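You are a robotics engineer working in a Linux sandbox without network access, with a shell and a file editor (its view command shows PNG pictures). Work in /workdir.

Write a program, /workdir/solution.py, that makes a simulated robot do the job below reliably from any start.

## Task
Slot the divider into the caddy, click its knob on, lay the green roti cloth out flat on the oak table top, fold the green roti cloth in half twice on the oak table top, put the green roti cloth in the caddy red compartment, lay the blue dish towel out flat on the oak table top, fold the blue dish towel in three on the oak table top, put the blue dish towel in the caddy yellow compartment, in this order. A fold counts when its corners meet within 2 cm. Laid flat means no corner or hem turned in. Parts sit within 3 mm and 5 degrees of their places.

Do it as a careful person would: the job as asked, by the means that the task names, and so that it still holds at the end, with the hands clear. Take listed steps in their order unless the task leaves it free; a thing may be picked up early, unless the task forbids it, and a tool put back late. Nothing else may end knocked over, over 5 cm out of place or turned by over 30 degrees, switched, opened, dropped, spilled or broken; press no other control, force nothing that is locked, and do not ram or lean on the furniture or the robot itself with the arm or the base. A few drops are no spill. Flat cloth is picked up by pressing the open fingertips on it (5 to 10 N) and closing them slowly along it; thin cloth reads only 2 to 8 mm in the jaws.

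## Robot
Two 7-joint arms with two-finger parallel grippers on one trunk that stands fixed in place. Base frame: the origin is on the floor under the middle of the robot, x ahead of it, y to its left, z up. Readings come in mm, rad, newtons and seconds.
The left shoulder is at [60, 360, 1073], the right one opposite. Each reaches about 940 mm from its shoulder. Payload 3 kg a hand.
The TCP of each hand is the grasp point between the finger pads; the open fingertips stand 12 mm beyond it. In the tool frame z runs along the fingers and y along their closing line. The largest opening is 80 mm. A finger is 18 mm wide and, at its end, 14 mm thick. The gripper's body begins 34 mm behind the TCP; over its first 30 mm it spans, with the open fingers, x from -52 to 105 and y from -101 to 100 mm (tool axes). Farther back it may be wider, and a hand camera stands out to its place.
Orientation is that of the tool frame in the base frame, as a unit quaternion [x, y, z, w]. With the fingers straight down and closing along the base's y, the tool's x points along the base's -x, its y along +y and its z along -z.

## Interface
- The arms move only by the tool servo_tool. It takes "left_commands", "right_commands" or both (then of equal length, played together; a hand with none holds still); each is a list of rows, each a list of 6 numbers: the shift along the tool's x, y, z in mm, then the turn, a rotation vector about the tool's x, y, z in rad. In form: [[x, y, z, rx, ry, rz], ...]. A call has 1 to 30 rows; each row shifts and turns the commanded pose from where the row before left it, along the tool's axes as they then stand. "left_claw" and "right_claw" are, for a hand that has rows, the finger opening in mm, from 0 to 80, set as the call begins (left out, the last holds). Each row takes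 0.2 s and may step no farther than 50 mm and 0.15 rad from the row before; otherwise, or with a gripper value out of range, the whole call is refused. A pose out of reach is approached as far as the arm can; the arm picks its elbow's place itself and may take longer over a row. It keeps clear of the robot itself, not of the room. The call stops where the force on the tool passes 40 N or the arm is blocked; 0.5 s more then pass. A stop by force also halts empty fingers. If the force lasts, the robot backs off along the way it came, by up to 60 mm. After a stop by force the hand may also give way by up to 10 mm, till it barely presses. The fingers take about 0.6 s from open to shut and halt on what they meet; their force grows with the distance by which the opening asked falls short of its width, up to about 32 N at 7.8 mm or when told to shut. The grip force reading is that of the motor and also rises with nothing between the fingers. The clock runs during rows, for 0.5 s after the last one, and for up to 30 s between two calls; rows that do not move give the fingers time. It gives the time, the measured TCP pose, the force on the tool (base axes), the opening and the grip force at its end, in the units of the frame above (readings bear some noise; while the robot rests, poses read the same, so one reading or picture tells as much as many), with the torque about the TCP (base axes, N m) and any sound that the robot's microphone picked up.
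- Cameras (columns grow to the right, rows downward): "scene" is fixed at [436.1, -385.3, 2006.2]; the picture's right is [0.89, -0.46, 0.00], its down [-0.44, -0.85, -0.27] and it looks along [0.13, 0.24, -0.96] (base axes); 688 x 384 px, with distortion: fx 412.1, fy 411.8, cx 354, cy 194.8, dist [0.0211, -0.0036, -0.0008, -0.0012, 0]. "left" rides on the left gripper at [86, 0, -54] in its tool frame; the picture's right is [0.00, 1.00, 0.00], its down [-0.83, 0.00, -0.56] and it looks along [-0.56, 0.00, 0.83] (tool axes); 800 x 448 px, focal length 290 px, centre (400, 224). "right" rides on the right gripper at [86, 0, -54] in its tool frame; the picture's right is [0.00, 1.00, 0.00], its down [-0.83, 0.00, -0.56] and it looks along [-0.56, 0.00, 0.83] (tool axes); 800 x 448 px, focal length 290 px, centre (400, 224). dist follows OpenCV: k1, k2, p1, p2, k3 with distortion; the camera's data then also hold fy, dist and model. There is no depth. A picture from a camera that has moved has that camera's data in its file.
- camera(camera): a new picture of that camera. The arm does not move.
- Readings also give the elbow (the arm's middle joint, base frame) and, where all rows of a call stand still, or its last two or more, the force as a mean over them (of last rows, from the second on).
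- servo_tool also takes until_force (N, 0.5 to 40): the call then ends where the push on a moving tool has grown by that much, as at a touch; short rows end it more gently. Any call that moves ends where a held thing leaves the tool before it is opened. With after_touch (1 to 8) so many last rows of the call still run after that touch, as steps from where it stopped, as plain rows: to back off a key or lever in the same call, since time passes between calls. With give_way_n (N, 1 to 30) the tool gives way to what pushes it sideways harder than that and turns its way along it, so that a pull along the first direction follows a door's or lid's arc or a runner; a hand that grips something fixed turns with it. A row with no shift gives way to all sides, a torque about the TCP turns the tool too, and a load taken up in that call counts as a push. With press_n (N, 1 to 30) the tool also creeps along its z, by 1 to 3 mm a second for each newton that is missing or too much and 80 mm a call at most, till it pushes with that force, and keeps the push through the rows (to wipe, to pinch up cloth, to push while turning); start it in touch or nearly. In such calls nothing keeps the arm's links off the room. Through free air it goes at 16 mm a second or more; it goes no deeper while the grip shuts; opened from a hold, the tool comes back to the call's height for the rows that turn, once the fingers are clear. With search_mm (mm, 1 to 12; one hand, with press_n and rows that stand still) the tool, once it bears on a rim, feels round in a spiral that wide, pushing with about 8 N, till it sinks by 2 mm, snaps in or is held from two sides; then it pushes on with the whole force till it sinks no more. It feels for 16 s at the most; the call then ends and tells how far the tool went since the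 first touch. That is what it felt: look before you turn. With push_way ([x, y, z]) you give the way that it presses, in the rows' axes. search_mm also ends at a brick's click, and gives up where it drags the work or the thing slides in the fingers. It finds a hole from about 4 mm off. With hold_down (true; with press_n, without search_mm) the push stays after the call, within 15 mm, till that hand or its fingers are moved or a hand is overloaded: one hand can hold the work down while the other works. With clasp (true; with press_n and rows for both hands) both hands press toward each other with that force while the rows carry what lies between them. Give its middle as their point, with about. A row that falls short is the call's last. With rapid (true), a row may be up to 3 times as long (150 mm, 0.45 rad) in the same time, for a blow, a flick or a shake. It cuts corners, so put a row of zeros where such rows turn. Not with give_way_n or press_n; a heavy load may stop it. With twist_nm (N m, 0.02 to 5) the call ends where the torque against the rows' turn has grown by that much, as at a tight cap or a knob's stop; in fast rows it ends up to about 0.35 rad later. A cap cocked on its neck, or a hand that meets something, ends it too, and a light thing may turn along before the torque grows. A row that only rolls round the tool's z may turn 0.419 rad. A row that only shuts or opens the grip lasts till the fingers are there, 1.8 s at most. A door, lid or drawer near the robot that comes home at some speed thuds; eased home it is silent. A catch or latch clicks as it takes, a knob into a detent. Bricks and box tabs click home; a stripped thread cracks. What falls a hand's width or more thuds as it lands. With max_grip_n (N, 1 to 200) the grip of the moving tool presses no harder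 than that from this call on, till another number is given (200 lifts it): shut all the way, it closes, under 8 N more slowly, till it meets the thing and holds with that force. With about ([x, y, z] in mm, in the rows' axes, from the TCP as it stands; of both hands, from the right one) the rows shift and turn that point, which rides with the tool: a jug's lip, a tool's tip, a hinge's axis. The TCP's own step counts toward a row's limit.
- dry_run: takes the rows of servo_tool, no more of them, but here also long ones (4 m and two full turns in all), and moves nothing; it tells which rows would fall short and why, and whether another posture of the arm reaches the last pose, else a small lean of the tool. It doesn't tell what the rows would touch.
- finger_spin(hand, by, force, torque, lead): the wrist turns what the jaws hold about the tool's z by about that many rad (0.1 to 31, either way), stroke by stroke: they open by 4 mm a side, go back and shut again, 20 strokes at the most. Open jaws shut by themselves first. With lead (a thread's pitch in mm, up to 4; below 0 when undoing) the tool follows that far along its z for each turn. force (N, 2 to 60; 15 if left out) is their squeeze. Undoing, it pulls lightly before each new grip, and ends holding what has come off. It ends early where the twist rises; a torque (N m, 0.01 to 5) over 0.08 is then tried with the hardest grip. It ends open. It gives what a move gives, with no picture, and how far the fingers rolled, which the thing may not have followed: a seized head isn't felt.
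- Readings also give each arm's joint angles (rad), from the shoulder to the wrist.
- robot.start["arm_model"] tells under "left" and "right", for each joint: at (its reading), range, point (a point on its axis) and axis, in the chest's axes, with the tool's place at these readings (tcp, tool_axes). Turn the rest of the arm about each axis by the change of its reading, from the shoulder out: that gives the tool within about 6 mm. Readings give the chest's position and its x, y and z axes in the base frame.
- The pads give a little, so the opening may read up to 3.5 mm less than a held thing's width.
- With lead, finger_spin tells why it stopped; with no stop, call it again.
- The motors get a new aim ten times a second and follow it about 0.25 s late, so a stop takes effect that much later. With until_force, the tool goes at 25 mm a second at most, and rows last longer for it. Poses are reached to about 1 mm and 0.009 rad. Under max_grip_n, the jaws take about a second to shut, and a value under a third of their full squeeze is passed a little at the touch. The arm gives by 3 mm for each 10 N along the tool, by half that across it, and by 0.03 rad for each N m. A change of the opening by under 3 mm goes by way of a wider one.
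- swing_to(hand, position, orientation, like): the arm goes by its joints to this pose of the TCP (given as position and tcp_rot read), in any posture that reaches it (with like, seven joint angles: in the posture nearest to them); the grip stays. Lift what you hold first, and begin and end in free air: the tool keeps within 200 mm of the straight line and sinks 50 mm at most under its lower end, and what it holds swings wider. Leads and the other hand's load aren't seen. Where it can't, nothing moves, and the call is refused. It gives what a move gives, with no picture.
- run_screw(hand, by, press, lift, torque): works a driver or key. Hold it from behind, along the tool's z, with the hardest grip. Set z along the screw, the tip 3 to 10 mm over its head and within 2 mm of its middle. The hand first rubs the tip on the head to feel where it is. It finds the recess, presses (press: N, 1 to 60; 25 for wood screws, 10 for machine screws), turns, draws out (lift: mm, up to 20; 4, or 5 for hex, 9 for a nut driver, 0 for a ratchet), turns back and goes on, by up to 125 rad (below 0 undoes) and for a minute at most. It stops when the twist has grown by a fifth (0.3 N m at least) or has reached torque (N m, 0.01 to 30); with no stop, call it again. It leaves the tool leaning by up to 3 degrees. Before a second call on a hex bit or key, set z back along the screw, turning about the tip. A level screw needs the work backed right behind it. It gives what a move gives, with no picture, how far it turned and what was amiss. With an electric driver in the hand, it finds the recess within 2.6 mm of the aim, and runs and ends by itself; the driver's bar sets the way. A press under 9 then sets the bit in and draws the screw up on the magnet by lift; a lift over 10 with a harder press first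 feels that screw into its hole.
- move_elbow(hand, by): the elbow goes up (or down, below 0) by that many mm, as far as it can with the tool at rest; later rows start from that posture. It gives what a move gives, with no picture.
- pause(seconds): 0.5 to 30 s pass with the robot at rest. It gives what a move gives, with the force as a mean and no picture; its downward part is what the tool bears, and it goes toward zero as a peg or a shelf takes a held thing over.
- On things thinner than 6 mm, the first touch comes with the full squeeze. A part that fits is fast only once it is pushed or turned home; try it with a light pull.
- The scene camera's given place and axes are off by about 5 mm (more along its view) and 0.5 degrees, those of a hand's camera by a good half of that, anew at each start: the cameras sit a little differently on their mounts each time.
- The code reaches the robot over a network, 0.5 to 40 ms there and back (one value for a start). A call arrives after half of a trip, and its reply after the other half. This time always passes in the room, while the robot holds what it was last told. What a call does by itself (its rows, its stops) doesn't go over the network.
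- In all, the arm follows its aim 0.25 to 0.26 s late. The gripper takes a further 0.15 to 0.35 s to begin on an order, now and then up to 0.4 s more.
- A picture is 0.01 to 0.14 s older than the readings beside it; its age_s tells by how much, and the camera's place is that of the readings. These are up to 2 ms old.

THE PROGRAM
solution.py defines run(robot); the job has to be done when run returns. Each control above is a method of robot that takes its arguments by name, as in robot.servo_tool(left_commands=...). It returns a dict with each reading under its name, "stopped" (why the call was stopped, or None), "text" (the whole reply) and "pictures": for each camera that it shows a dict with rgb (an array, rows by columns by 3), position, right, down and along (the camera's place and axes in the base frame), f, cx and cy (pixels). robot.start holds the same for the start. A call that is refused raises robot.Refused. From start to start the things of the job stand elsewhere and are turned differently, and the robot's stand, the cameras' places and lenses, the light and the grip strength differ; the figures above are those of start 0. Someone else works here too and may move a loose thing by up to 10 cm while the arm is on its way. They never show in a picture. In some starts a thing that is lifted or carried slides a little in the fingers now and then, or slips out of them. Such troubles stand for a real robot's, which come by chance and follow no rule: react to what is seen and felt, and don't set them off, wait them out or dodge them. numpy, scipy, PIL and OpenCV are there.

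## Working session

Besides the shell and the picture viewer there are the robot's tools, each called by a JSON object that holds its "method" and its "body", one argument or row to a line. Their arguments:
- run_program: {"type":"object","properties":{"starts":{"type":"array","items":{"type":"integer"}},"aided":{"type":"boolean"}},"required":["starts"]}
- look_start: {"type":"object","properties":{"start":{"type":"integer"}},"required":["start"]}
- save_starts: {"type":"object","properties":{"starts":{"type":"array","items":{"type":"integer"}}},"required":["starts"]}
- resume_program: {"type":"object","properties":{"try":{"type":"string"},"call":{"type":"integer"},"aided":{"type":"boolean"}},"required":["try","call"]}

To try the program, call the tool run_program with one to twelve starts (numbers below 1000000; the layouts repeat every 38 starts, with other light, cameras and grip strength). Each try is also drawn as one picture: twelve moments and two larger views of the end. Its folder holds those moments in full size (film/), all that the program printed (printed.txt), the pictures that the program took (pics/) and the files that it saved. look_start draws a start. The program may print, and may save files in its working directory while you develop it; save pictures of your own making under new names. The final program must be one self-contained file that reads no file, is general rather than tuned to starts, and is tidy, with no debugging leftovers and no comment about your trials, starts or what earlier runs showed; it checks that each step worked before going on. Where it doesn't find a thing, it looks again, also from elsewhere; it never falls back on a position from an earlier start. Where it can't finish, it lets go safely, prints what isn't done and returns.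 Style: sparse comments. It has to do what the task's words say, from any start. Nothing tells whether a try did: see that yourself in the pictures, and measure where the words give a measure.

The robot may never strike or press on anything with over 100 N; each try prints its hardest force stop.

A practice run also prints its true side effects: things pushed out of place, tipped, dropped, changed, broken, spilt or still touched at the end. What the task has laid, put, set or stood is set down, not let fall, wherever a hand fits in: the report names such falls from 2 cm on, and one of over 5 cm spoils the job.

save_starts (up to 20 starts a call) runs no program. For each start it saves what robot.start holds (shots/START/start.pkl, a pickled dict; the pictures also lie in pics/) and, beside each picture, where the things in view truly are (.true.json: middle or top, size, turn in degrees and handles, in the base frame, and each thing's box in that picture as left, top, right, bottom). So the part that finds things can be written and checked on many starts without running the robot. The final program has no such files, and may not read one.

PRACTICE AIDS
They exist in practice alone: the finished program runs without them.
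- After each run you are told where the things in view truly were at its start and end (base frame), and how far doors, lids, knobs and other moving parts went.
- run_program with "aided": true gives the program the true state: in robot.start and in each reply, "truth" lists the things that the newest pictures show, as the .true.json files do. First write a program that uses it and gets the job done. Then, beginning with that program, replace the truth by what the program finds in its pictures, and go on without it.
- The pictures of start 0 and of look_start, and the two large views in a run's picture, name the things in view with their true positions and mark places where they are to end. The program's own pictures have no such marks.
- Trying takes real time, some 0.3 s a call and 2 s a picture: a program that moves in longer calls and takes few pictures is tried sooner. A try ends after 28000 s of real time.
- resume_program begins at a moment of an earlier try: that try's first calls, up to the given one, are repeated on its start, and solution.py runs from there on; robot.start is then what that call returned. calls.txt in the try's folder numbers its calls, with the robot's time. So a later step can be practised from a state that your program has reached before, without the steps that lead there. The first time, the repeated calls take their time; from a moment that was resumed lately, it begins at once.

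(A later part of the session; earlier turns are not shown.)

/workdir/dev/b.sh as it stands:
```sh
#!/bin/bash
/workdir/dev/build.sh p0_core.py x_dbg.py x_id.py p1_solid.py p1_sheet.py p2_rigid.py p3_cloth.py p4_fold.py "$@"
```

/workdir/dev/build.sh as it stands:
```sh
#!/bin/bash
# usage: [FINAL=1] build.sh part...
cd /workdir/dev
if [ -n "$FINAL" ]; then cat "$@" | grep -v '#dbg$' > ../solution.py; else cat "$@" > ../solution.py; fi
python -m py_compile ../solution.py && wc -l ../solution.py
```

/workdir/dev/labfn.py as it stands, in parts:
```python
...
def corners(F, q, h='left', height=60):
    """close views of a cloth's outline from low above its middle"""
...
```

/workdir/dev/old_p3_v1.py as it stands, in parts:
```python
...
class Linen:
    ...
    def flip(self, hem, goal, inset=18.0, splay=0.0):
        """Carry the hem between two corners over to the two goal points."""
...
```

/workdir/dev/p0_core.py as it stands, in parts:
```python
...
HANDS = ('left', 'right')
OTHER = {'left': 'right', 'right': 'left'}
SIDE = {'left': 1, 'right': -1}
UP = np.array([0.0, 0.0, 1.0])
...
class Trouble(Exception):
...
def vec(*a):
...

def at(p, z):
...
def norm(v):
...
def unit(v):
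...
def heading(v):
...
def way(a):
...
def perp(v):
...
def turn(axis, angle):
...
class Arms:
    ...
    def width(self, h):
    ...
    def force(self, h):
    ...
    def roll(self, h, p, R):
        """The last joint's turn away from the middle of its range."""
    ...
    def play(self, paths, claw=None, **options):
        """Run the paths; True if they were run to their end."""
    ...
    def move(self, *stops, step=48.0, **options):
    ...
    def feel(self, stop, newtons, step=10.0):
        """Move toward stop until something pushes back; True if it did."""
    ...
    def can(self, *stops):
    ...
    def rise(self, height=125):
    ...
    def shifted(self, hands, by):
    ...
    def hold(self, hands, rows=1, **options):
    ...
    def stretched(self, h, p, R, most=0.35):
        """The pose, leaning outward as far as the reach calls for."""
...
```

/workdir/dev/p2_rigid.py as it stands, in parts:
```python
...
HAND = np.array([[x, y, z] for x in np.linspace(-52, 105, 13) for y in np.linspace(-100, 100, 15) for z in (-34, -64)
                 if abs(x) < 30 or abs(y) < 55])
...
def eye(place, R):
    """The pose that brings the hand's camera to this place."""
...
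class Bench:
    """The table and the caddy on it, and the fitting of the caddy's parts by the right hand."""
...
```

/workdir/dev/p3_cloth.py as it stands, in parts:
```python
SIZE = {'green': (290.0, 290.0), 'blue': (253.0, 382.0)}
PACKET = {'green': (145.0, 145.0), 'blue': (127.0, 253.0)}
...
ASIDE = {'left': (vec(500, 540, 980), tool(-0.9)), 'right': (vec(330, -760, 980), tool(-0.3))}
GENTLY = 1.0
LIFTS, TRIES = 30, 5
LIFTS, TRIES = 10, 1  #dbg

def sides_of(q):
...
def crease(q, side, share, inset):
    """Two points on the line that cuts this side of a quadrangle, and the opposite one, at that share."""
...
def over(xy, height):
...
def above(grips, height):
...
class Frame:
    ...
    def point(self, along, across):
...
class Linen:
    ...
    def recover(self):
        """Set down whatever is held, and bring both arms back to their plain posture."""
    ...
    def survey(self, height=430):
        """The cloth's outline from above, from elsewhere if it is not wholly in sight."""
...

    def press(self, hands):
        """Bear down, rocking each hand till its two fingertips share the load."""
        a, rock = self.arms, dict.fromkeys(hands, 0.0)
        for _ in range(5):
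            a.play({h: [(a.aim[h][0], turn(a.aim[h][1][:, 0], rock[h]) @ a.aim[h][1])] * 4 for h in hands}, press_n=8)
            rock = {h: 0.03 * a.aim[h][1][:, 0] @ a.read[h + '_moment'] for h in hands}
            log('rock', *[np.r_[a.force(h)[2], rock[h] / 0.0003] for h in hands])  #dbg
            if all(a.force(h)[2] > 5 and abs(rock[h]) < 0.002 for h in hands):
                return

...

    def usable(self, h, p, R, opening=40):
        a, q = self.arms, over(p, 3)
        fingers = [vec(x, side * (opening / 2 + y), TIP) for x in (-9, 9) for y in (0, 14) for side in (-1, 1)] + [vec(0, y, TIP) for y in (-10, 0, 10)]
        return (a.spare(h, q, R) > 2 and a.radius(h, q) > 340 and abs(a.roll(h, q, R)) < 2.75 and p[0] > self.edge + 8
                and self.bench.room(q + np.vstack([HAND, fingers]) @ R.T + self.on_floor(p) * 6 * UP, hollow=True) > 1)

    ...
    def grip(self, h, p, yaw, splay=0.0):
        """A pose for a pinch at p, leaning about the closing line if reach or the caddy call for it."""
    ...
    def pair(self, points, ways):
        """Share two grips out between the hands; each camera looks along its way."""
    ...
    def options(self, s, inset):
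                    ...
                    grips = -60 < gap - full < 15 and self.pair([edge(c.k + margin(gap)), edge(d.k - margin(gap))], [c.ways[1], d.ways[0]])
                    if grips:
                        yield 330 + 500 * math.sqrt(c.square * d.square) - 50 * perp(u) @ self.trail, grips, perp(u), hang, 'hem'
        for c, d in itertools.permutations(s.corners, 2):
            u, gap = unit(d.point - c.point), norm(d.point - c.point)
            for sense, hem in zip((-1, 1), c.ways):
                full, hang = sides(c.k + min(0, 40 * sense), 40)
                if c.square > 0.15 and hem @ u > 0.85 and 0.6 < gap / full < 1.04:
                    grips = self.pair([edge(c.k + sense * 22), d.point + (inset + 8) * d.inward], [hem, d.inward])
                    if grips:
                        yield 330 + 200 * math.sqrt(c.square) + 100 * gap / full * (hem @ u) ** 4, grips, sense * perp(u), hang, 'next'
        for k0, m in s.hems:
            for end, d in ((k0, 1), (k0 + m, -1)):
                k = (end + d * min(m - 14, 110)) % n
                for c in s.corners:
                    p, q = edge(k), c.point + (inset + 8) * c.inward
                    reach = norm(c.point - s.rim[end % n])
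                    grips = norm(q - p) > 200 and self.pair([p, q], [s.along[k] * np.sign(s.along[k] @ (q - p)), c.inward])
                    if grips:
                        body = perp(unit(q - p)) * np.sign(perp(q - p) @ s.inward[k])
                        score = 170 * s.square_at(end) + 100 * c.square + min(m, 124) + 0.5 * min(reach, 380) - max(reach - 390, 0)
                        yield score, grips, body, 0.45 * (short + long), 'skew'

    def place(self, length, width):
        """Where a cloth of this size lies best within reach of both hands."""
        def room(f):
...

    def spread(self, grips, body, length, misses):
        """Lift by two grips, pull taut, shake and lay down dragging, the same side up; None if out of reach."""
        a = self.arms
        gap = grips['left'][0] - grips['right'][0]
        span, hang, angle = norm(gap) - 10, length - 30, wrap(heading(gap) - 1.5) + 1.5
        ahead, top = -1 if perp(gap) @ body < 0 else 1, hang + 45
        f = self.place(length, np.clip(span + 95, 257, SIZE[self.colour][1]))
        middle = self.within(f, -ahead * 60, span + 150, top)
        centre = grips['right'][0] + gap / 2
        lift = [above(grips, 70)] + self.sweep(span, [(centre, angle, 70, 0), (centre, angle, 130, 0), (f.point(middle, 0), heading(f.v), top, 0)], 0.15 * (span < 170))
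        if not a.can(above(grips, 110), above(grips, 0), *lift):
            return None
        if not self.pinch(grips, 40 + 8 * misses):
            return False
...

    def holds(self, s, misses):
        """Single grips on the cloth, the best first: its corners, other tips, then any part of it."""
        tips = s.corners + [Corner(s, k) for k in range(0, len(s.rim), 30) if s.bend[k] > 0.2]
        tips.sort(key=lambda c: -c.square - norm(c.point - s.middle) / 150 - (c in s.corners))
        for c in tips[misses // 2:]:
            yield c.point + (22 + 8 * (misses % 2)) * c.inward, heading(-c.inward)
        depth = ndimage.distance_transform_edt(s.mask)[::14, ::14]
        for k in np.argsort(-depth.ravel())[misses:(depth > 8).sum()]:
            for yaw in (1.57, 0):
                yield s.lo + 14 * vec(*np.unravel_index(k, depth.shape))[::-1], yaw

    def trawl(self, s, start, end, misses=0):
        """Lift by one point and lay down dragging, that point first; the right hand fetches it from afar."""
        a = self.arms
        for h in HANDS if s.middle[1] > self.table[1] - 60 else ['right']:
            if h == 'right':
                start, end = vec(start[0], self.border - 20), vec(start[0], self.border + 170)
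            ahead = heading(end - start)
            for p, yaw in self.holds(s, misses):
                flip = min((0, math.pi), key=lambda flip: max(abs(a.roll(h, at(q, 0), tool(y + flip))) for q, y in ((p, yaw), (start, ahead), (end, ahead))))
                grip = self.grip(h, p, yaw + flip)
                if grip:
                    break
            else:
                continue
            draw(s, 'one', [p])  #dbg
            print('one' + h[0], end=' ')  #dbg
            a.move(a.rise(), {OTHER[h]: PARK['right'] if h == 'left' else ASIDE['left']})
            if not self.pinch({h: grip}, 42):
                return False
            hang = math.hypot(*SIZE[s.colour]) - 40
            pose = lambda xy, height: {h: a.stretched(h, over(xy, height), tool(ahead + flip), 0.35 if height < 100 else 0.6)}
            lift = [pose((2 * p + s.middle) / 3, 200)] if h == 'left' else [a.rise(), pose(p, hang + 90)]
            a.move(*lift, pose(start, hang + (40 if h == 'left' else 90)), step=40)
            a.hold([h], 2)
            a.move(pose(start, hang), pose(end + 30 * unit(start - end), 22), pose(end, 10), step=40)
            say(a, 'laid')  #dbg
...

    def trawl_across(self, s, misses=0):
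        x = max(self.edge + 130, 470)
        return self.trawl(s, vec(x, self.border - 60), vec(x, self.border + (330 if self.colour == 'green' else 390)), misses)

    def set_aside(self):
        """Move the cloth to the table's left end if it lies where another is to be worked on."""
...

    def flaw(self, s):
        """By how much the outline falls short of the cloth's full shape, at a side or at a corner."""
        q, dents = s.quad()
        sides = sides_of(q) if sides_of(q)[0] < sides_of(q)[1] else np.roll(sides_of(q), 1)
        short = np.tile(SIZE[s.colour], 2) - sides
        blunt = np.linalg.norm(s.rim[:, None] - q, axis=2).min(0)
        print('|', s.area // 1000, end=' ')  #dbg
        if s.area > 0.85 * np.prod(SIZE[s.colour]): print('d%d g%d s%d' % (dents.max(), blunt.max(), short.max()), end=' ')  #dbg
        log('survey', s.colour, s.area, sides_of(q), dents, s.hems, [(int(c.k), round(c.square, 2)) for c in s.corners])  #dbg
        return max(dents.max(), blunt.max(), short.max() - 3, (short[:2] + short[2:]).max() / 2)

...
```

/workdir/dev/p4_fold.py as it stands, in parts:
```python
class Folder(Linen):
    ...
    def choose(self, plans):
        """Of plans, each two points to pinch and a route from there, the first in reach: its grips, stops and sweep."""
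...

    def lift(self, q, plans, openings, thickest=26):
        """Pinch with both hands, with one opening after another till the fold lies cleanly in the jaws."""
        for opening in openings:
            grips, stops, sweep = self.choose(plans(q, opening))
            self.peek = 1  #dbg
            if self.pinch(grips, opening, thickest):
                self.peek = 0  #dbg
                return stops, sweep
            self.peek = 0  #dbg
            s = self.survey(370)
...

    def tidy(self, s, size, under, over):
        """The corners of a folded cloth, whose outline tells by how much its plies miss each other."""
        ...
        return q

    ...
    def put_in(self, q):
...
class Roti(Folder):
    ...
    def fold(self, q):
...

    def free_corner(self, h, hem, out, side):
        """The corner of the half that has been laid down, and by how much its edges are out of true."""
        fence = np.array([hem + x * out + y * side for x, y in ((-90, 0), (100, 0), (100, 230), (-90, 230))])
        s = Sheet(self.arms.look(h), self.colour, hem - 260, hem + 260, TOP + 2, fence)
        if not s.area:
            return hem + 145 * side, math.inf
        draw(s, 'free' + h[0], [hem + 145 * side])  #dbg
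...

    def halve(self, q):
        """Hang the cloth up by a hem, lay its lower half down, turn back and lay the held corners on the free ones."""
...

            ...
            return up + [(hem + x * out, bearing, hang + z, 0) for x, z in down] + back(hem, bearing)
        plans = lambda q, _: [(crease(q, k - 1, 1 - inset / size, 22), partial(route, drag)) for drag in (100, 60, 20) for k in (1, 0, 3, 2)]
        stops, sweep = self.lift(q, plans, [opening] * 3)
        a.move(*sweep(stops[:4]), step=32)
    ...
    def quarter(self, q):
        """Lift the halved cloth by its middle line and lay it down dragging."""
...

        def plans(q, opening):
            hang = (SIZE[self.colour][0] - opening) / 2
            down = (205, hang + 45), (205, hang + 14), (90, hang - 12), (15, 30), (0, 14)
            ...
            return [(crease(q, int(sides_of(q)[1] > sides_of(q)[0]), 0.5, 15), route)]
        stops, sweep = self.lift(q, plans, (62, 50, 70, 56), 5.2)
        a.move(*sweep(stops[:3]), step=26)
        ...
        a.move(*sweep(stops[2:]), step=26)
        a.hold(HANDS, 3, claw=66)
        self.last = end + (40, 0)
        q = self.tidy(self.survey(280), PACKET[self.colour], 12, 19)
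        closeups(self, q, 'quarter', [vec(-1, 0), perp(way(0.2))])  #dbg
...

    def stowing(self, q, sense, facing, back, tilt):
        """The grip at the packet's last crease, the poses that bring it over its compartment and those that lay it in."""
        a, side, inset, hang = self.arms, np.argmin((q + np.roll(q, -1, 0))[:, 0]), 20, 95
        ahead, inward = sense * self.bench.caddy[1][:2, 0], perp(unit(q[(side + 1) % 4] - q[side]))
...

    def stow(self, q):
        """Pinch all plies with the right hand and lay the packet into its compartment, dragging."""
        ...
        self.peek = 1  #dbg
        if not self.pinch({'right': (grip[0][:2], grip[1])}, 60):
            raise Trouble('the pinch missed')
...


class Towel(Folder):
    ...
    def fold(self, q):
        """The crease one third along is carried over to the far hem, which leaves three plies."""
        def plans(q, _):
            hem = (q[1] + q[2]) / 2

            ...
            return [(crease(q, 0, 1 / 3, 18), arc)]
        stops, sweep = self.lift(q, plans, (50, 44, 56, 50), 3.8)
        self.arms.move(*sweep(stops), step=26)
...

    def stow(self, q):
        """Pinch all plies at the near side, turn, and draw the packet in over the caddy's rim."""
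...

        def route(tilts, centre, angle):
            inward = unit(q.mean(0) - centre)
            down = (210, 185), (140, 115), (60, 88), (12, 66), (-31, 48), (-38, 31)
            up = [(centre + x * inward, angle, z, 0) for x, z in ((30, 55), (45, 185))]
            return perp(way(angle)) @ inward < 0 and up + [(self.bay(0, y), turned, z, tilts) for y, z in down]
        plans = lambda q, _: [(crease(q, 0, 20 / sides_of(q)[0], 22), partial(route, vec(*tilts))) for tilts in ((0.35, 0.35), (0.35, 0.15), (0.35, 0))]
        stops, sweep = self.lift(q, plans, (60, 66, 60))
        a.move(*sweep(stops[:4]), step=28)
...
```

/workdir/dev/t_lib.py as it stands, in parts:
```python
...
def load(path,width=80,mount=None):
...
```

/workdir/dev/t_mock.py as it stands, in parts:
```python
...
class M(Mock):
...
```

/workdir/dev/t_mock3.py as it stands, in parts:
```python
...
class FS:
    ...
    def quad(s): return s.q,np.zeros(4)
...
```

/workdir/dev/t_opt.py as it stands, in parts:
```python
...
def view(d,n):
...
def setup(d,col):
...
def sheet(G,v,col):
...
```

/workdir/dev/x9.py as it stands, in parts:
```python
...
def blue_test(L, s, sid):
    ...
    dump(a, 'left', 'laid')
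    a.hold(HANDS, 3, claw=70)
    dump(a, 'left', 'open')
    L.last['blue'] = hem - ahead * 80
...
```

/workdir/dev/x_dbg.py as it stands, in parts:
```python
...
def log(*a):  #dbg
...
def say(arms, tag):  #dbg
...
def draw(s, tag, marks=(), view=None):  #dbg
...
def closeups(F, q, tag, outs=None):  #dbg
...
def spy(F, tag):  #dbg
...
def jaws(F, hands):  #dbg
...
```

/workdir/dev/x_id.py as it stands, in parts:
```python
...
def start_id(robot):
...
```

View /workdir/view/a.png

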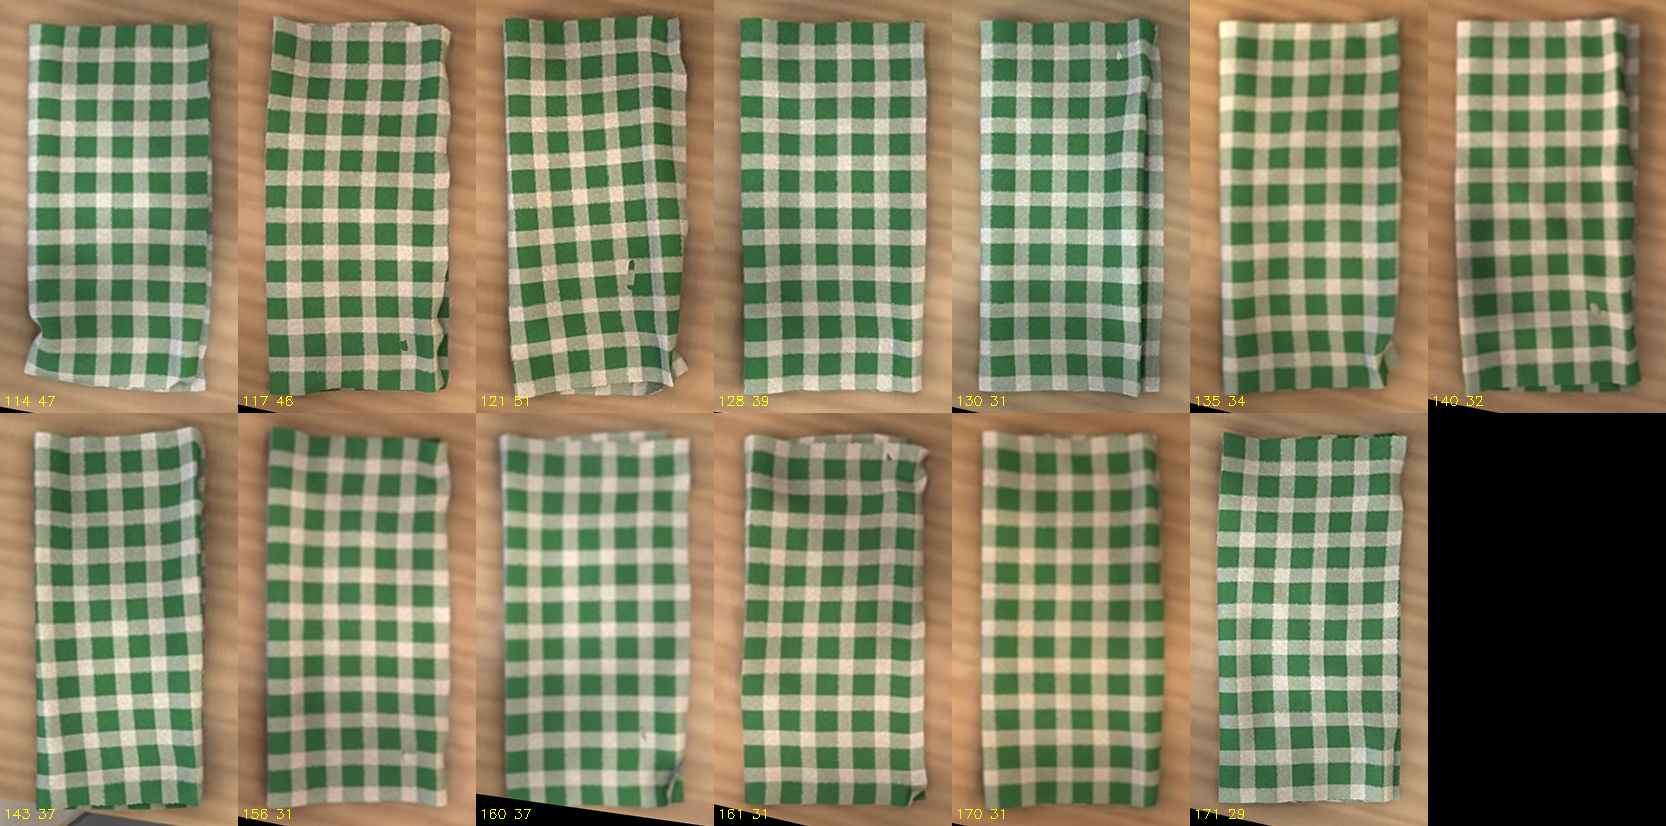

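```bash
cd /workdir; cp dev/p3_cloth.py dev/old_p3_v040.py; cp dev/p4_fold.py dev/old_p4_v040.py; python - <<'E'
import re
p=open('dev/p3_cloth.py').read()
a=p.index("    def press(self, hands):"); b=p.index("    def usable(")
p=p[:a]+'''    def touch(self, grips, opening):
        a = self.arms
        a.move(a.rise(), above(grips, 110), above(grips, 60), claw=opening)
        a.move(above(grips, 40), above(grips, 24))
        a.feel(above(grips, 5), 5)

    def press(self, hands, newtons, level=False):
        """Bear down; with level, rock each hand till its two fingertips share the load."""
        a, rock = self.arms, dict.fromkeys(hands, 0.0)
        for _ in range(5):
            a.play({h: [(a.aim[h][0], turn(a.aim[h][1][:, 0], rock[h]) @ a.aim[h][1])] * 4 for h in hands}, press_n=newtons)
            bias = {h: 2000 * a.aim[h][1][:, 0] @ a.read[h + '_moment'] / (newtons * (a.width(h) + 14)) * level for h in hands}
            rock = {h: b * (0.008 + 0.008 * min(abs(b), 1)) for h, b in bias.items()}
            log('rock', *[np.r_[a.force(h)[2], 100 * bias[h]] for h in hands])  #dbg
            if all(a.force(h)[2] > 0.6 * newtons and abs(bias[h]) < 0.3 for h in hands):
                return

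    def shut(self, hands, newtons=8):
        """Close the pressing fingers; True if each hand has a fold of cloth, else they open again."""
        a, openings = self.arms, {h: self.arms.width(h) for h in hands}
        for _ in range(2):
            if a.hold(hands, 3 + (max(openings.values()) > 55), claw=GENTLY, press_n=newtons):
                break
        say(a, 'pinch')  #dbg
        log('widths', int(max(openings.values())), [a.width(h) for h in hands])  #dbg
        if getattr(self, 'peek', 0): jaws(self, hands); print('w', *[a.width(h) for h in hands], end=' ')  #dbg
        if all(GENTLY + 0.2 < a.width(h) < 26 for h in hands):
            return True
        print('MISS', end=' ')  #dbg
        a.hold(hands, 4, claw={h: min(w, 80) for h, w in openings.items()}, press_n=6)
        return False

    def pinch(self, grips, opening, level=False):
        self.touch(grips, opening)
        self.press(grips, 8, level)
        return self.shut(grips)

'''+p[b:]
p=p.replace("d.point + (inset + 8) * d.inward]","d.point + (inset + DEEP) * d.inward]").replace("c.point + (inset + 8) * c.inward","c.point + (inset + DEEP) * c.inward")
p=p.replace("GENTLY = 1.0\n","GENTLY, DEEP = 1.0, 26\n")
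p=p.replace('''    def spread(self, grips, body, length, misses):
        """Lift by two grips, pull taut, shake and lay down dragging, the same side up; None if out of reach."""''','''    def spread(self, grips, body, length, misses, turn_over):
        """Lift by two grips, pull taut, shake and lay down dragging; None if out of reach."""''')
p=p.replace("ahead, top = -1 if perp(gap) @ body < 0 else 1, hang + 45","ahead, top = -1 if (perp(gap) @ body < 0) != turn_over else 1, hang + 45")
p=p.replace('''    def holds(self, s, misses):
        """Single grips on the cloth, the best first: its corners, other tips, then any part of it."""''','''    def stroke(self, q, k):
        """Pin the cloth with one hand and stroke a turned-in corner outward with the other; False if out of reach."""
        a, out = self.arms, -unit(unit(q[k - 1] - q[k]) + unit(q[k - 3] - q[k]))
        grips = self.pair([q[k] - 64 * out, q[k] - 255 * out], [-out, out])
        if not grips:
            return False
        h = min(HANDS, key=lambda h: norm(grips[h][0] - q[k]))
        end = a.stretched(h, over(q[k] + 8 * out, 2), grips[h][1], 0.2)
        if not (self.usable(h, end[0][:2], end[1], 2) and a.can(above(grips, 110), above(grips, 2), {h: end})):
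            return False
        self.touch(grips, GENTLY)
        self.press(grips, 4)
        a.hold([OTHER[h]], 5, press_n=11, hold_down=True)
        a.play(a.route([{h: (at(end[0], a.aim[h][0][2]), end[1])}], 8), press_n=3)
        say(a, 'stroked')  #dbg
        a.move(a.rise())
        return True

    def holds(self, s, misses, inmost):
        """Single grips on the cloth, the best first: behind its corners and other tips, then on any part of it."""''')
p=p.replace('''        for c in tips[misses // 2:]:
            yield c.point + (22 + 8 * (misses % 2)) * c.inward, heading(-c.inward)''','''        for c in [] if inmost else tips[misses // 2:]:
            yield c.point + (14 + DEEP - 10 * (misses % 2)) * c.inward, heading(-c.inward)''')
p=p.replace("def trawl(self, s, start, end, misses=0):","def trawl(self, s, start, end, misses=0, inmost=False):").replace("in self.holds(s, misses):","in self.holds(s, misses, inmost):")
p=p.replace("if not self.pinch({h: grip}, 42):","if not self.pinch({h: grip}, 34 if inmost else 42):")
p=p.replace("def trawl_across(self, s, misses=0):","def trawl_across(self, s, misses=0, inmost=False):").replace("if self.colour == 'green' else 390)), misses)","if self.colour == 'green' else 390)), misses, inmost)")
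a=p.index("    def flaw(self, s):")
p=p[:a]+'''    def flaws(self, s):
        """By how much the outline falls short of the cloth's full shape: at its worst side, and at each corner."""
        q, dents = s.quad()
        sides = sides_of(q) if sides_of(q)[0] < sides_of(q)[1] else np.roll(sides_of(q), 1)
        short = np.tile(SIZE[s.colour], 2) - sides
        blunt = np.linalg.norm(s.rim[:, None] - q, axis=2).min(0)
        print('|', s.area // 1000, end=' ')  #dbg
        if s.area > 0.85 * np.prod(SIZE[s.colour]): print('d%d g%d s%d' % (dents.max(), blunt.max(), short.max()), end=' ')  #dbg
        log('survey', s.colour, s.area, sides_of(q), dents, s.hems, [(int(c.k), round(c.square, 2)) for c in s.corners])  #dbg
        return max(dents.max() * (dents.max() > blunt.max() + 3), short.max() - 3, (short[:2] + short[2:]).max() / 2), blunt

    def flatten(self, heap):
        """Lift and lay the cloth again and again till all four hems and corners show; gives the corners."""
        full, best, stalls, misses, allowed, stroked = np.prod(SIZE[self.colour]), 0, 0, 0, 9, None
        for _ in range(LIFTS):
            try:
                s = self.survey()
                (short, blunt), q = self.flaws(s), s.quad()[0]
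                flaw, crosswise = max(short, blunt.max()), sides_of(q)[1] > sides_of(q)[0] + 60
                if flaw < allowed and not crosswise:
                    draw(s, 'flat')  #dbg
                    return q
                k, eared = blunt.argmax(), short < 16 and allowed <= blunt.max() < 45
                stubborn, stroked = stroked is not None and blunt[stroked[0]] > max(stroked[1] - 4, allowed), None
                if eared and not stubborn and self.stroke(q, k):
                    print('stroke', end=' '); draw(s, 'stroke', [q[k]])  #dbg
                    stroked = k, blunt[k]
                    continue
                stalls = 0 if s.area > 1.06 * best else stalls + (not misses)
                best, nearly, allowed = max(best, s.area), s.area > 0.82 * full, min(allowed + 0.7 * (flaw < 20), 13)
                turning = 600 * (crosswise and flaw < 20) or 200 * (nearly and (crosswise or stalls % 3 == 2))
                options = sorted(self.options(s, 14 + 4 * misses), key=lambda o: turning * abs(o[2][0]) - o[0])
                if heap or not nearly and stalls > 1 or stalls > 8 or misses > 2:
                    options = [o for o in options if o[0] > 650 and heap and s.area > 0.55 * full]
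                done = None
                for _, grips, body, length, kind in options[:5]:
                    done = self.spread(grips, body, length, misses, stubborn)
                    if done is not None:
                        print(kind + 'X' * int(stubborn), end=' ')  #dbg
                        draw(s, kind, [p for p, R in grips.values()])  #dbg
                        break
                else:
                    done, best = self.trawl_across(s, misses), 0
                misses, heap = 0 if done else (misses + 1) % 6, heap and not done
            except Trouble as e:
                print('TROUBLE', e, end=' ')  #dbg
                self.recover()
        s = self.survey()  #dbg
        if s.area > 0.9 * full: draw(s, 'flat'); return s.quad()[0]  #dbg
        raise Trouble('it would not lie flat')
'''
open('dev/p3_cloth.py','w').write(p)

p=open('dev/p4_fold.py').read()
a=p.index("    def lift(self, q, plans"); b=p.index("    def tidy(")
p=p[:a]+'''    def lift(self, q, plans, pinch):
        """Pinch with both hands, looking again after a miss; gives the stops to come and their sweep."""
        for _ in range(3):
            grips, stops, sweep = self.choose(plans(q))
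            self.peek = 1  #dbg
            if pinch(grips):
                self.peek = 0  #dbg
                return stops, sweep
            self.peek = 0  #dbg
            s = self.survey(370)
            q = s.quad()[0]
            draw(s, 'again'); print('[', *np.int32(sides_of(q)), ']', end=' ')  #dbg
        raise Trouble('the pinch would not take')

    def gather(self, grips):
        """Raise a tall fold of all plies, starting at the crease; a fold that jams the jaws gets a further bite."""
        a = self.arms
        self.touch(grips, 80)
        self.press(grips, 12, level=True)
        a.hold(grips, 2, claw={'left': 64}, press_n=12)
        held = self.shut(grips, 12)
        for _ in range(2):
            jammed = [h for h in grips if held and a.width(h) > 5.2]
            if jammed:
                a.move(a.shifted(jammed, 5 * UP))
                a.hold(jammed, 2, claw=30)
                self.press(jammed, 10)
                held = self.shut(jammed, 10)
        return held

    def nip(self, grips):  #dbg
        self.touch(grips, 52)  #dbg
        self.press(grips, 12, level=True)  #dbg
        return self.shut(grips, 12)  #dbg

'''+p[b:]
p=p.replace('''    def free_corner(self, h, hem, out, side):''','''    def free_corner(self, h, hem, out, side, depth=100, half=145):''')
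p=p.replace("((-90, 0), (100, 0), (100, 230), (-90, 230))","((-90, 0), (depth, 0), (depth, 230), (-90, 230))").replace("hem + 145 * side","hem + half * side")
p=p.replace("plans = lambda q, _: [(crease(q, k - 1","plans = lambda q: [(crease(q, k - 1").replace("self.lift(q, plans, [opening] * 3)","self.lift(q, plans, partial(self.pinch, opening=opening))")
p=p.replace('''        def plans(q, opening):
            hang = (SIZE[self.colour][0] - opening) / 2''','''        def plans(q):
            hang = (SIZE[self.colour][0] - 80) / 2''').replace("self.lift(q, plans, (62, 50, 70, 56), 5.2)","self.lift(q, plans, self.gather)")
p=p.replace("        a.hold(HANDS, 3, claw=66)\n        self.last = end + (40, 0)","        a.hold(HANDS, 3, claw=70)\n        self.last = end + (40, 0)")
p=p.replace('''    def stowing(self, q''','''    def flip(self, q):
        a, inset, tab = self.arms, 18, 44
        r = 145 - tab

        def arc(hem, ahead, angle, times):
            lean = -np.sign(perp(way(angle)) @ ahead)
            stops = [(hem - ahead * (145 + r * math.cos(t) - 3 * t / math.pi), angle, max(0.88 * r * math.sin(t), 22), 0.5 * lean * max(0, (t - 1.6) / 1.35)) for t in times]
            return stops

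        def route(centre, angle):
            ahead = unit(q.mean(0) - centre)
            return arc(centre + ahead * (290 - tab), ahead, angle, (0.35, 0.7, 1.05, 1.4, 1.75, 2.1, 2.45, 2.75, 2.95))
        side = int(sides_of(q)[1] > sides_of(q)[0])
        plans = lambda q: [(crease(q, side, share, 14), route) for share in (1 - inset / 290, inset / 290)]
        stops, sweep = self.lift(q, plans, self.nip)
        ahead = unit(q.mean(0) - stops[0][0])
        hem, across = stops[0][0] + ahead * (290 - tab), way(stops[0][1])
        a.move(*sweep(stops[:5]), step=22)
        spy(self, 'hang')
        (left, flaw), (right, other) = (self.free_corner(h, hem, -ahead, SIDE[h] * across, 75, 72) for h in HANDS)
        print('(%.0f %.0f L%d o%d,%d s%d)' % (flaw, other, norm(left - right), *(np.array([left, right]) - hem) @ ahead, ((left + right) / 2 - hem) @ across), end=' ')
        if norm((left + right) / 2 - hem) < 40: hem = (left + right) / 2
        a.play(a.route(sweep(stops[4:5] + arc(hem, ahead, stops[0][1], (1.75, 2.1, 2.45, 2.75, 2.95))), 20))
        spy(self, 'down')
        a.hold(HANDS, 2, claw=24)
        a.move({h: (p - 70 * R[:, 2], R) for h, (p, R) in a.aim.items()}, step=18)
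        self.last = hem - 72 * ahead
        q = self.tidy(self.survey(280), PACKET[self.colour], 12, 19)
        closeups(self, q, 'quarter', [-ahead, perp(way(0.2))])
        self.spine = -ahead
        return q

    def stowing(self, q''')
p=p.replace("np.argmin((q + np.roll(q, -1, 0))[:, 0]), 20, 95","np.argmax((q + np.roll(q, -1, 0)) @ self.spine), 20, 95")
p=p.replace("        self.last = end + (40, 0)\n","        self.last, self.spine = end + (40, 0), vec(-1, 0)\n")
p=p.replace("self.pinch({'right': (grip[0][:2], grip[1])}, 60)","self.pinch({'right': (grip[0][:2], grip[1])}, 60, level=True)")
p=p.replace("        def plans(q, _):\n            hem = (q[1]","        def plans(q):\n            hem = (q[1]").replace("self.lift(q, plans, (50, 44, 56, 50), 3.8)","self.lift(q, plans, partial(self.pinch, opening=50, level=True))")
p=p.replace("plans = lambda q, _: [(crease(q, 0, 20","plans = lambda q: [(crease(q, 0, 20").replace("self.lift(q, plans, (60, 66, 60))","self.lift(q, plans, partial(self.pinch, opening=60, level=True))")
open('dev/p4_fold.py','w').write(p)
E
cat > dev/x_lab2.py <<'E'


def run(robot):
    arms = Arms(robot)
    bench, sid = Bench(arms), start_id(robot)
    bench.survey()
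    for fit in (bench.slot_divider, bench.click_knob):
        try:
            fit()
        except Trouble as e:
            print('RIGID', e, end=' ')
    roti, towel = Roti(bench), Towel(bench)
    roti.trawl_across(roti.survey())
    towel.set_aside()
    for n in range(4):
        method = (ORDER.index(sid) + n) % 3 if sid in ORDER else 0
        try:
            if n:
                roti.trawl_across(roti.survey(), 0, True)
            q = roti.halve(roti.flatten(False))
            print('FLIP' if method == 2 else 'LIFT', end=' ')
            q = roti.flip(q) if method == 2 else roti.quarter(q)
            if n == 1 and ORDER.index(sid) % 2:
                roti.put_in(q)
        except Trouble as e:
            print('T:', e, end=' ')
            roti.recover()
        print('t%d' % arms.read['clock'])
        if arms.read['clock'] > 600:
            break
ORDER = [s % 38 for s in (191, 196, 202, 205, 207, 210, 213, 217)]
E
dev/b.sh x_lab2.py; sed -i 's/^LIFTS, TRIES = 10, 1/LIFTS, TRIES = 12, 1/' dev/p3_cloth.py; dev/b.sh x_lab2.py; python -c "print([s%38 for s in (191, 196, 202, 205, 207, 210, 213, 217)])"; cat dev/mock.py | head -70
```

```text
1707 ../solution.py
1707 ../solution.py
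[1, 6, 12, 15, 17, 20, 23, 27]
import sys, os, pickle, json, glob, numpy as np, importlib.util
from scipy.spatial.transform import Rotation as Rot
class Refused(Exception): pass
class Mock:
    Refused = Refused
    def __init__(s, sid, views):
        s.start = pickle.load(open(f'/workdir/shots/{sid}/start.pkl','rb'))
        T={}
        for c in ['scene','left','right']:
            for t in json.load(open(f'/workdir/shots/{sid}/pics/000_{c}.true.json'))['things']: T.setdefault(t['name'],t)
        s.start['truth']=list(T.values())
        s.r={k:v for k,v in s.start.items() if k not in('pictures','truth')}
        s.r['stopped']=None; s.r['text']=''
        s.views=views; s.k=0
    def servo_tool(s, **kw):
        n=0
        for h in('left','right'):
            rows=kw.get(h+'_commands')
            if not rows: continue
            assert 1<=len(rows)<=30 and n in (0,len(rows)); n=len(rows)
            p=np.array(s.r[h+'_position']); R=Rot.from_quat(s.r[h+'_tcp_rot'])
            k=3 if kw.get('rapid') else 1
            for r in rows:
                assert np.linalg.norm(r[:3])<=50*k and np.linalg.norm(r[3:])<=0.15*k, r
                p=p+R.apply(r[:3]); R=R*Rot.from_rotvec(r[3:])
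            s.r[h+'_position']=p.tolist(); s.r[h+'_tcp_rot']=R.as_quat().tolist()
            if h+'_claw' in kw: s.r[h+'_width']=max(3.3,kw[h+'_claw'])
        s.r['clock']+=0.2*n+0.5
        return dict(s.r)
    def dry_run(s, **kw):
        assert all(len(v)<=30 for v in kw.values())
        return {'text':''}
    def swing_to(s, hand, position, orientation, like):
        s.r[hand+'_position']=position; s.r[hand+'_tcp_rot']=orientation
        return dict(s.r)
    def camera(s, camera):
        import inspect
        names=[f.function for f in inspect.stack()[:4]]
        if 'survey' in names: s.k+=1
        d=pickle.load(open(s.views[(s.k-1)%len(s.views)],'rb'))[0]
        p,A=d['told']
        return {'pictures':{camera:dict(rgb=d['rgb'],position=p,right=A[:,0],down=A[:,1],along=A[:,2],f=d['f'],cx=400,cy=224)}}
if __name__=='__main__':
    os.makedirs('/tmp/mock',exist_ok=True); os.chdir('/tmp/mock')
    spec=importlib.util.spec_from_file_location('sol','/workdir/solution.py'); m=importlib.util.module_from_spec(spec); spec.loader.exec_module(m)
    for a in sys.argv[1:]:
        sid=int(a.split('start')[1])
        r=Mock(sid,sorted(glob.glob(f'/workdir/runs/{a}/v*.pkl')))
        print('==',a); m.run(r); print('clock',r.r['clock'])
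```

```bash
cd /workdir; cat > dev/t_mock4.py <<'E'
exec(open('/workdir/dev/t_opt.py').read().split("if __name__")[0])
m.CLOSE=False; m.draw=lambda *x:None
for name,cad in (('040_start156',(480,-327.4)),('040_start161',(579.9,-277.3)),('040_start160',(530,-378))):
    d='/workdir/runs/'+name; G=setup(d,'blue'); a=G.arms
    G.bench.caddy=(m.at(cad,730),np.eye(3))
    for n in range(len(glob.glob(d+'/k*.pkl')),0,-1):
        v=view(d,n)
        if abs(v.origin[2]-1090)<6:
            s=sheet(G,v,'blue'); q=s.quad()[0]; break
    print(name,np.round(q).tolist())
    def roomy(poses):
        poses=list(poses); r=[G.bench.room(p+m.HAND@R.T,hollow=True) for p,R in poses]; k=int(np.argmin(r))
        print('  ',round(r[k],1),k,len(r),poses[k][0].round(),poses[k][1][:,2].round(2)); return r[k]>3
    G.roomy=roomy; G.pinch=lambda *x,**k:True
    try: G.stow(q)
    except m.Trouble as e: print(e)
E
python dev/t_mock4.py
```

```text
040_start156 [[575.0, 55.0], [695.0, 4.0], [799.0, 243.0], [677.0, 296.0]]
   2.5 45 46 [ 589. -268.  773.] [-0.17 -0.34 -0.93]
   2.5 45 46 [ 589. -268.  773.] [-0.17 -0.34 -0.93]
   2.5 45 46 [ 589. -268.  773.] [-0.17 -0.34 -0.93]
   2.5 45 46 [ 589. -268.  773.] [-0.17 -0.34 -0.93]
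   1.1 45 46 [ 589. -268.  773.] [-0.22 -0.33 -0.92]
   1.1 45 46 [ 589. -268.  773.] [-0.22 -0.33 -0.92]
   2.5 45 46 [ 589. -268.  773.] [-0.17 -0.34 -0.93]
   2.5 45 46 [ 589. -268.  773.] [-0.17 -0.34 -0.93]
   1.1 45 46 [ 589. -268.  773.] [-0.22 -0.33 -0.92]
   1.1 45 46 [ 589. -268.  773.] [-0.22 -0.33 -0.92]
   2.5 44 46 [ 371. -268.  773.] [ 0.17 -0.34 -0.93]
   2.5 44 46 [ 371. -268.  773.] [ 0.17 -0.34 -0.93]
   2.5 44 46 [ 371. -268.  773.] [ 0.17 -0.34 -0.93]
   2.5 44 46 [ 371. -268.  773.] [ 0.17 -0.34 -0.93]
   1.1 44 46 [ 371. -268.  773.] [ 0.22 -0.33 -0.92]
   1.1 44 46 [ 371. -268.  773.] [ 0.22 -0.33 -0.92]
   2.5 44 46 [ 371. -268.  773.] [ 0.17 -0.34 -0.93]
   2.5 44 46 [ 371. -268.  773.] [ 0.17 -0.34 -0.93]
   1.1 44 46 [ 371. -268.  773.] [ 0.22 -0.33 -0.92]
   1.1 44 46 [ 371. -268.  773.] [ 0.22 -0.33 -0.92]
   2.5 44 46 [ 371. -268.  773.] [ 0.17 -0.34 -0.93]
   2.5 44 46 [ 371. -268.  773.] [ 0.17 -0.34 -0.93]
   2.5 44 46 [ 371. -268.  773.] [ 0.17 -0.34 -0.93]
   2.5 44 46 [ 371. -268.  773.] [ 0.17 -0.34 -0.93]
   1.1 44 46 [ 371. -268.  773.] [ 0.22 -0.33 -0.92]
   1.1 44 46 [ 371. -268.  773.] [ 0.22 -0.33 -0.92]
   2.5 44 46 [ 371. -268.  773.] [ 0.17 -0.34 -0.93]
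   2.5 44 46 [ 371. -268.  773.] [ 0.17 -0.34 -0.93]
   1.1 44 46 [ 371. -268.  773.] [ 0.22 -0.33 -0.92]
   1.1 44 46 [ 371. -268.  773.] [ 0.22 -0.33 -0.92]
it is out of reach
040_start161 [[564.0, 473.0], [792.0, 467.0], [880.0, 588.0], [357.0, 604.0]]
   1.2 22 24 [ 490. -218.  773.] [ 0.17 -0.34 -0.93]
   1.2 22 24 [ 490. -218.  773.] [ 0.17 -0.34 -0.93]
   -0.0 22 24 [ 490. -218.  773.] [ 0.22 -0.33 -0.92]
   1.2 22 24 [ 490. -218.  773.] [ 0.17 -0.34 -0.93]
   -0.0 22 24 [ 490. -218.  773.] [ 0.22 -0.33 -0.92]
   1.2 22 24 [ 490. -218.  773.] [ 0.17 -0.34 -0.93]
   1.2 22 24 [ 490. -218.  773.] [ 0.17 -0.34 -0.93]
   -0.0 22 24 [ 490. -218.  773.] [ 0.22 -0.33 -0.92]
   1.2 22 24 [ 490. -218.  773.] [ 0.17 -0.34 -0.93]
   -0.0 22 24 [ 490. -218.  773.] [ 0.22 -0.33 -0.92]
   1.2 22 24 [ 490. -218.  773.] [ 0.17 -0.34 -0.93]
   1.2 22 24 [ 490. -218.  773.] [ 0.17 -0.34 -0.93]
   -0.0 22 24 [ 490. -218.  773.] [ 0.22 -0.33 -0.92]
   1.2 22 24 [ 490. -218.  773.] [ 0.17 -0.34 -0.93]
   -0.0 22 24 [ 490. -218.  773.] [ 0.22 -0.33 -0.92]
it is out of reach
040_start160 [[579.0, 13.0], [703.0, -32.0], [785.0, 219.0], [658.0, 261.0]]
   3.1 43 44 [ 638. -319.  773.] [-0.17 -0.34 -0.93]
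```

```bash
cd /workdir; sed -i 's/(-31, 48), (-38, 31)/(-31, 51), (-38, 36)/' dev/p4_fold.py; dev/b.sh x_lab2.py; cat > dev/t_mock3.py <<'E'
exec(open('/workdir/dev/t_opt.py').read().split("if __name__")[0])
class FS:
    area=1
    def __init__(s,q): s.q=q
    def quad(s): return s.q,np.zeros(4)
_s=M.servo_tool
def st(s,**kw):
    r=_s(s,**kw)
    for h in m.HANDS: r[h+'_ft_force']=[0,0,9]
    return r
M.servo_tool=st
for sid in (0,29,26,3,4,5,8,1,6,12,15,17,20,23,27):
  for col,meth in (('green','quarter'),('green','flip'),('blue','')):
    G=setup('start%d'%sid,col); a=G.arms; m.CLOSE=False; m.draw=lambda *x:None; m.spy=m.jaws=lambda *x:None
    W,L=m.SIZE[col]; f=G.place(L,max(W,257))
    box=lambda c,u,l,w: np.array([c+x*l/2*u+y*w/2*m.perp(u) for x,y in((-1,-1),(1,-1),(1,1),(-1,1))])
    q=box(f.centre,f.u,L,W)
    seq=[lambda:box(G.last,m.way(0.2),290,145),lambda:box(G.last,m.way(0),145,145)] if col=='green' else [lambda:box(f.point(127,0),f.u,127,253)]
    G.survey=lambda h=0: FS(seq.pop(0)())
    G.free_corner=lambda h,hem,out,side,depth=0,half=145:(hem+half*side,0)
    import io,contextlib
    try:
      with contextlib.redirect_stdout(io.StringIO()):
        st_=[int(G.stroke(q,k)) for k in range(4)]
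        q=getattr(G,meth)(G.halve(q)) if meth else G.fold(q); G.stow(q)
      print(sid,col,meth,G.table.round(),'ok',st_,getattr(G,'spine',np.zeros(2)).round(1),end=' | ')
    except m.Trouble as e: print(sid,col,meth,G.table.round(),e,end=' | ')
  print()
E
python dev/t_mock3.py
```

```text
1707 ../solution.py
0 green quarter [680. -50.] ok [1, 1, 1, 1] [-1.  0.] | 0 green flip [680. -50.] ok [1, 1, 1, 1] [1.  0.2] | 0 blue  [680. -50.] ok [1, 1, 1, 1] [0. 0.] | 
29 green quarter [780.   0.] ok [1, 1, 1, 1] [-1.  0.] | 29 green flip [780.   0.] ok [1, 1, 1, 1] [-1.  -0.2] | 29 blue  [780.   0.] ok [0, 0, 1, 1] [0. 0.] | 
26 green quarter [580. -50.] ok [1, 1, 1, 1] [-1.  0.] | 26 green flip [580. -50.] ok [1, 1, 1, 1] [1.  0.2] | 26 blue  [580. -50.] ok [1, 1, 0, 1] [0. 0.] | 
3 green quarter [730. -50.] ok [1, 1, 1, 1] [-1.  0.] | 3 green flip [730. -50.] ok [1, 1, 1, 1] [1.  0.2] | 3 blue  [730. -50.] ok [0, 1, 1, 1] [0. 0.] | 
4 green quarter [630.   0.] ok [1, 1, 1, 1] [-1.  0.] | 4 green flip [630.   0.] ok [1, 1, 1, 1] [1.  0.2] | 4 blue  [630.   0.] ok [1, 1, 1, 1] [0. 0.] | 
5 green quarter [630.   0.] ok [1, 1, 1, 1] [-1.  0.] | 5 green flip [630.   0.] ok [1, 1, 1, 1] [1.  0.2] | 5 blue  [630.   0.] ok [1, 1, 1, 1] [0. 0.] | 
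8 green quarter [680. -50.] ok [1, 1, 1, 1] [-1.  0.] | 8 green flip [680. -50.] ok [1, 1, 1, 1] [1.  0.2] | 8 blue  [680. -50.] ok [1, 1, 1, 1] [0. 0.] | 
1 green quarter [680. -50.] ok [1, 1, 1, 1] [-1.  0.] | 1 green flip [680. -50.] ok [1, 1, 1, 1] [1.  0.2] | 1 blue  [680. -50.] ok [1, 1, 1, 1] [0. 0.] | 
6 green quarter [680. -50.] ok [1, 1, 1, 1] [-1.  0.] | 6 green flip [680. -50.] ok [1, 1, 1, 1] [1.  0.2] | 6 blue  [680. -50.] ok [1, 1, 1, 1] [0. 0.] | Traceback (most recent call last):
  File "/workdir/dev/t_mock3.py", line 14, in <module>
    G=setup('start%d'%sid,col); a=G.arms; m.CLOSE=False; m.draw=lambda *x:None; m.spy=m.jaws=lambda *x:None
  File "<string>", line 13, in setup
KeyError: 'linen caddy'
```

```bash
cd /workdir; python -m pyflakes solution.py 2>/dev/null | head
```

```text
(no output)
```

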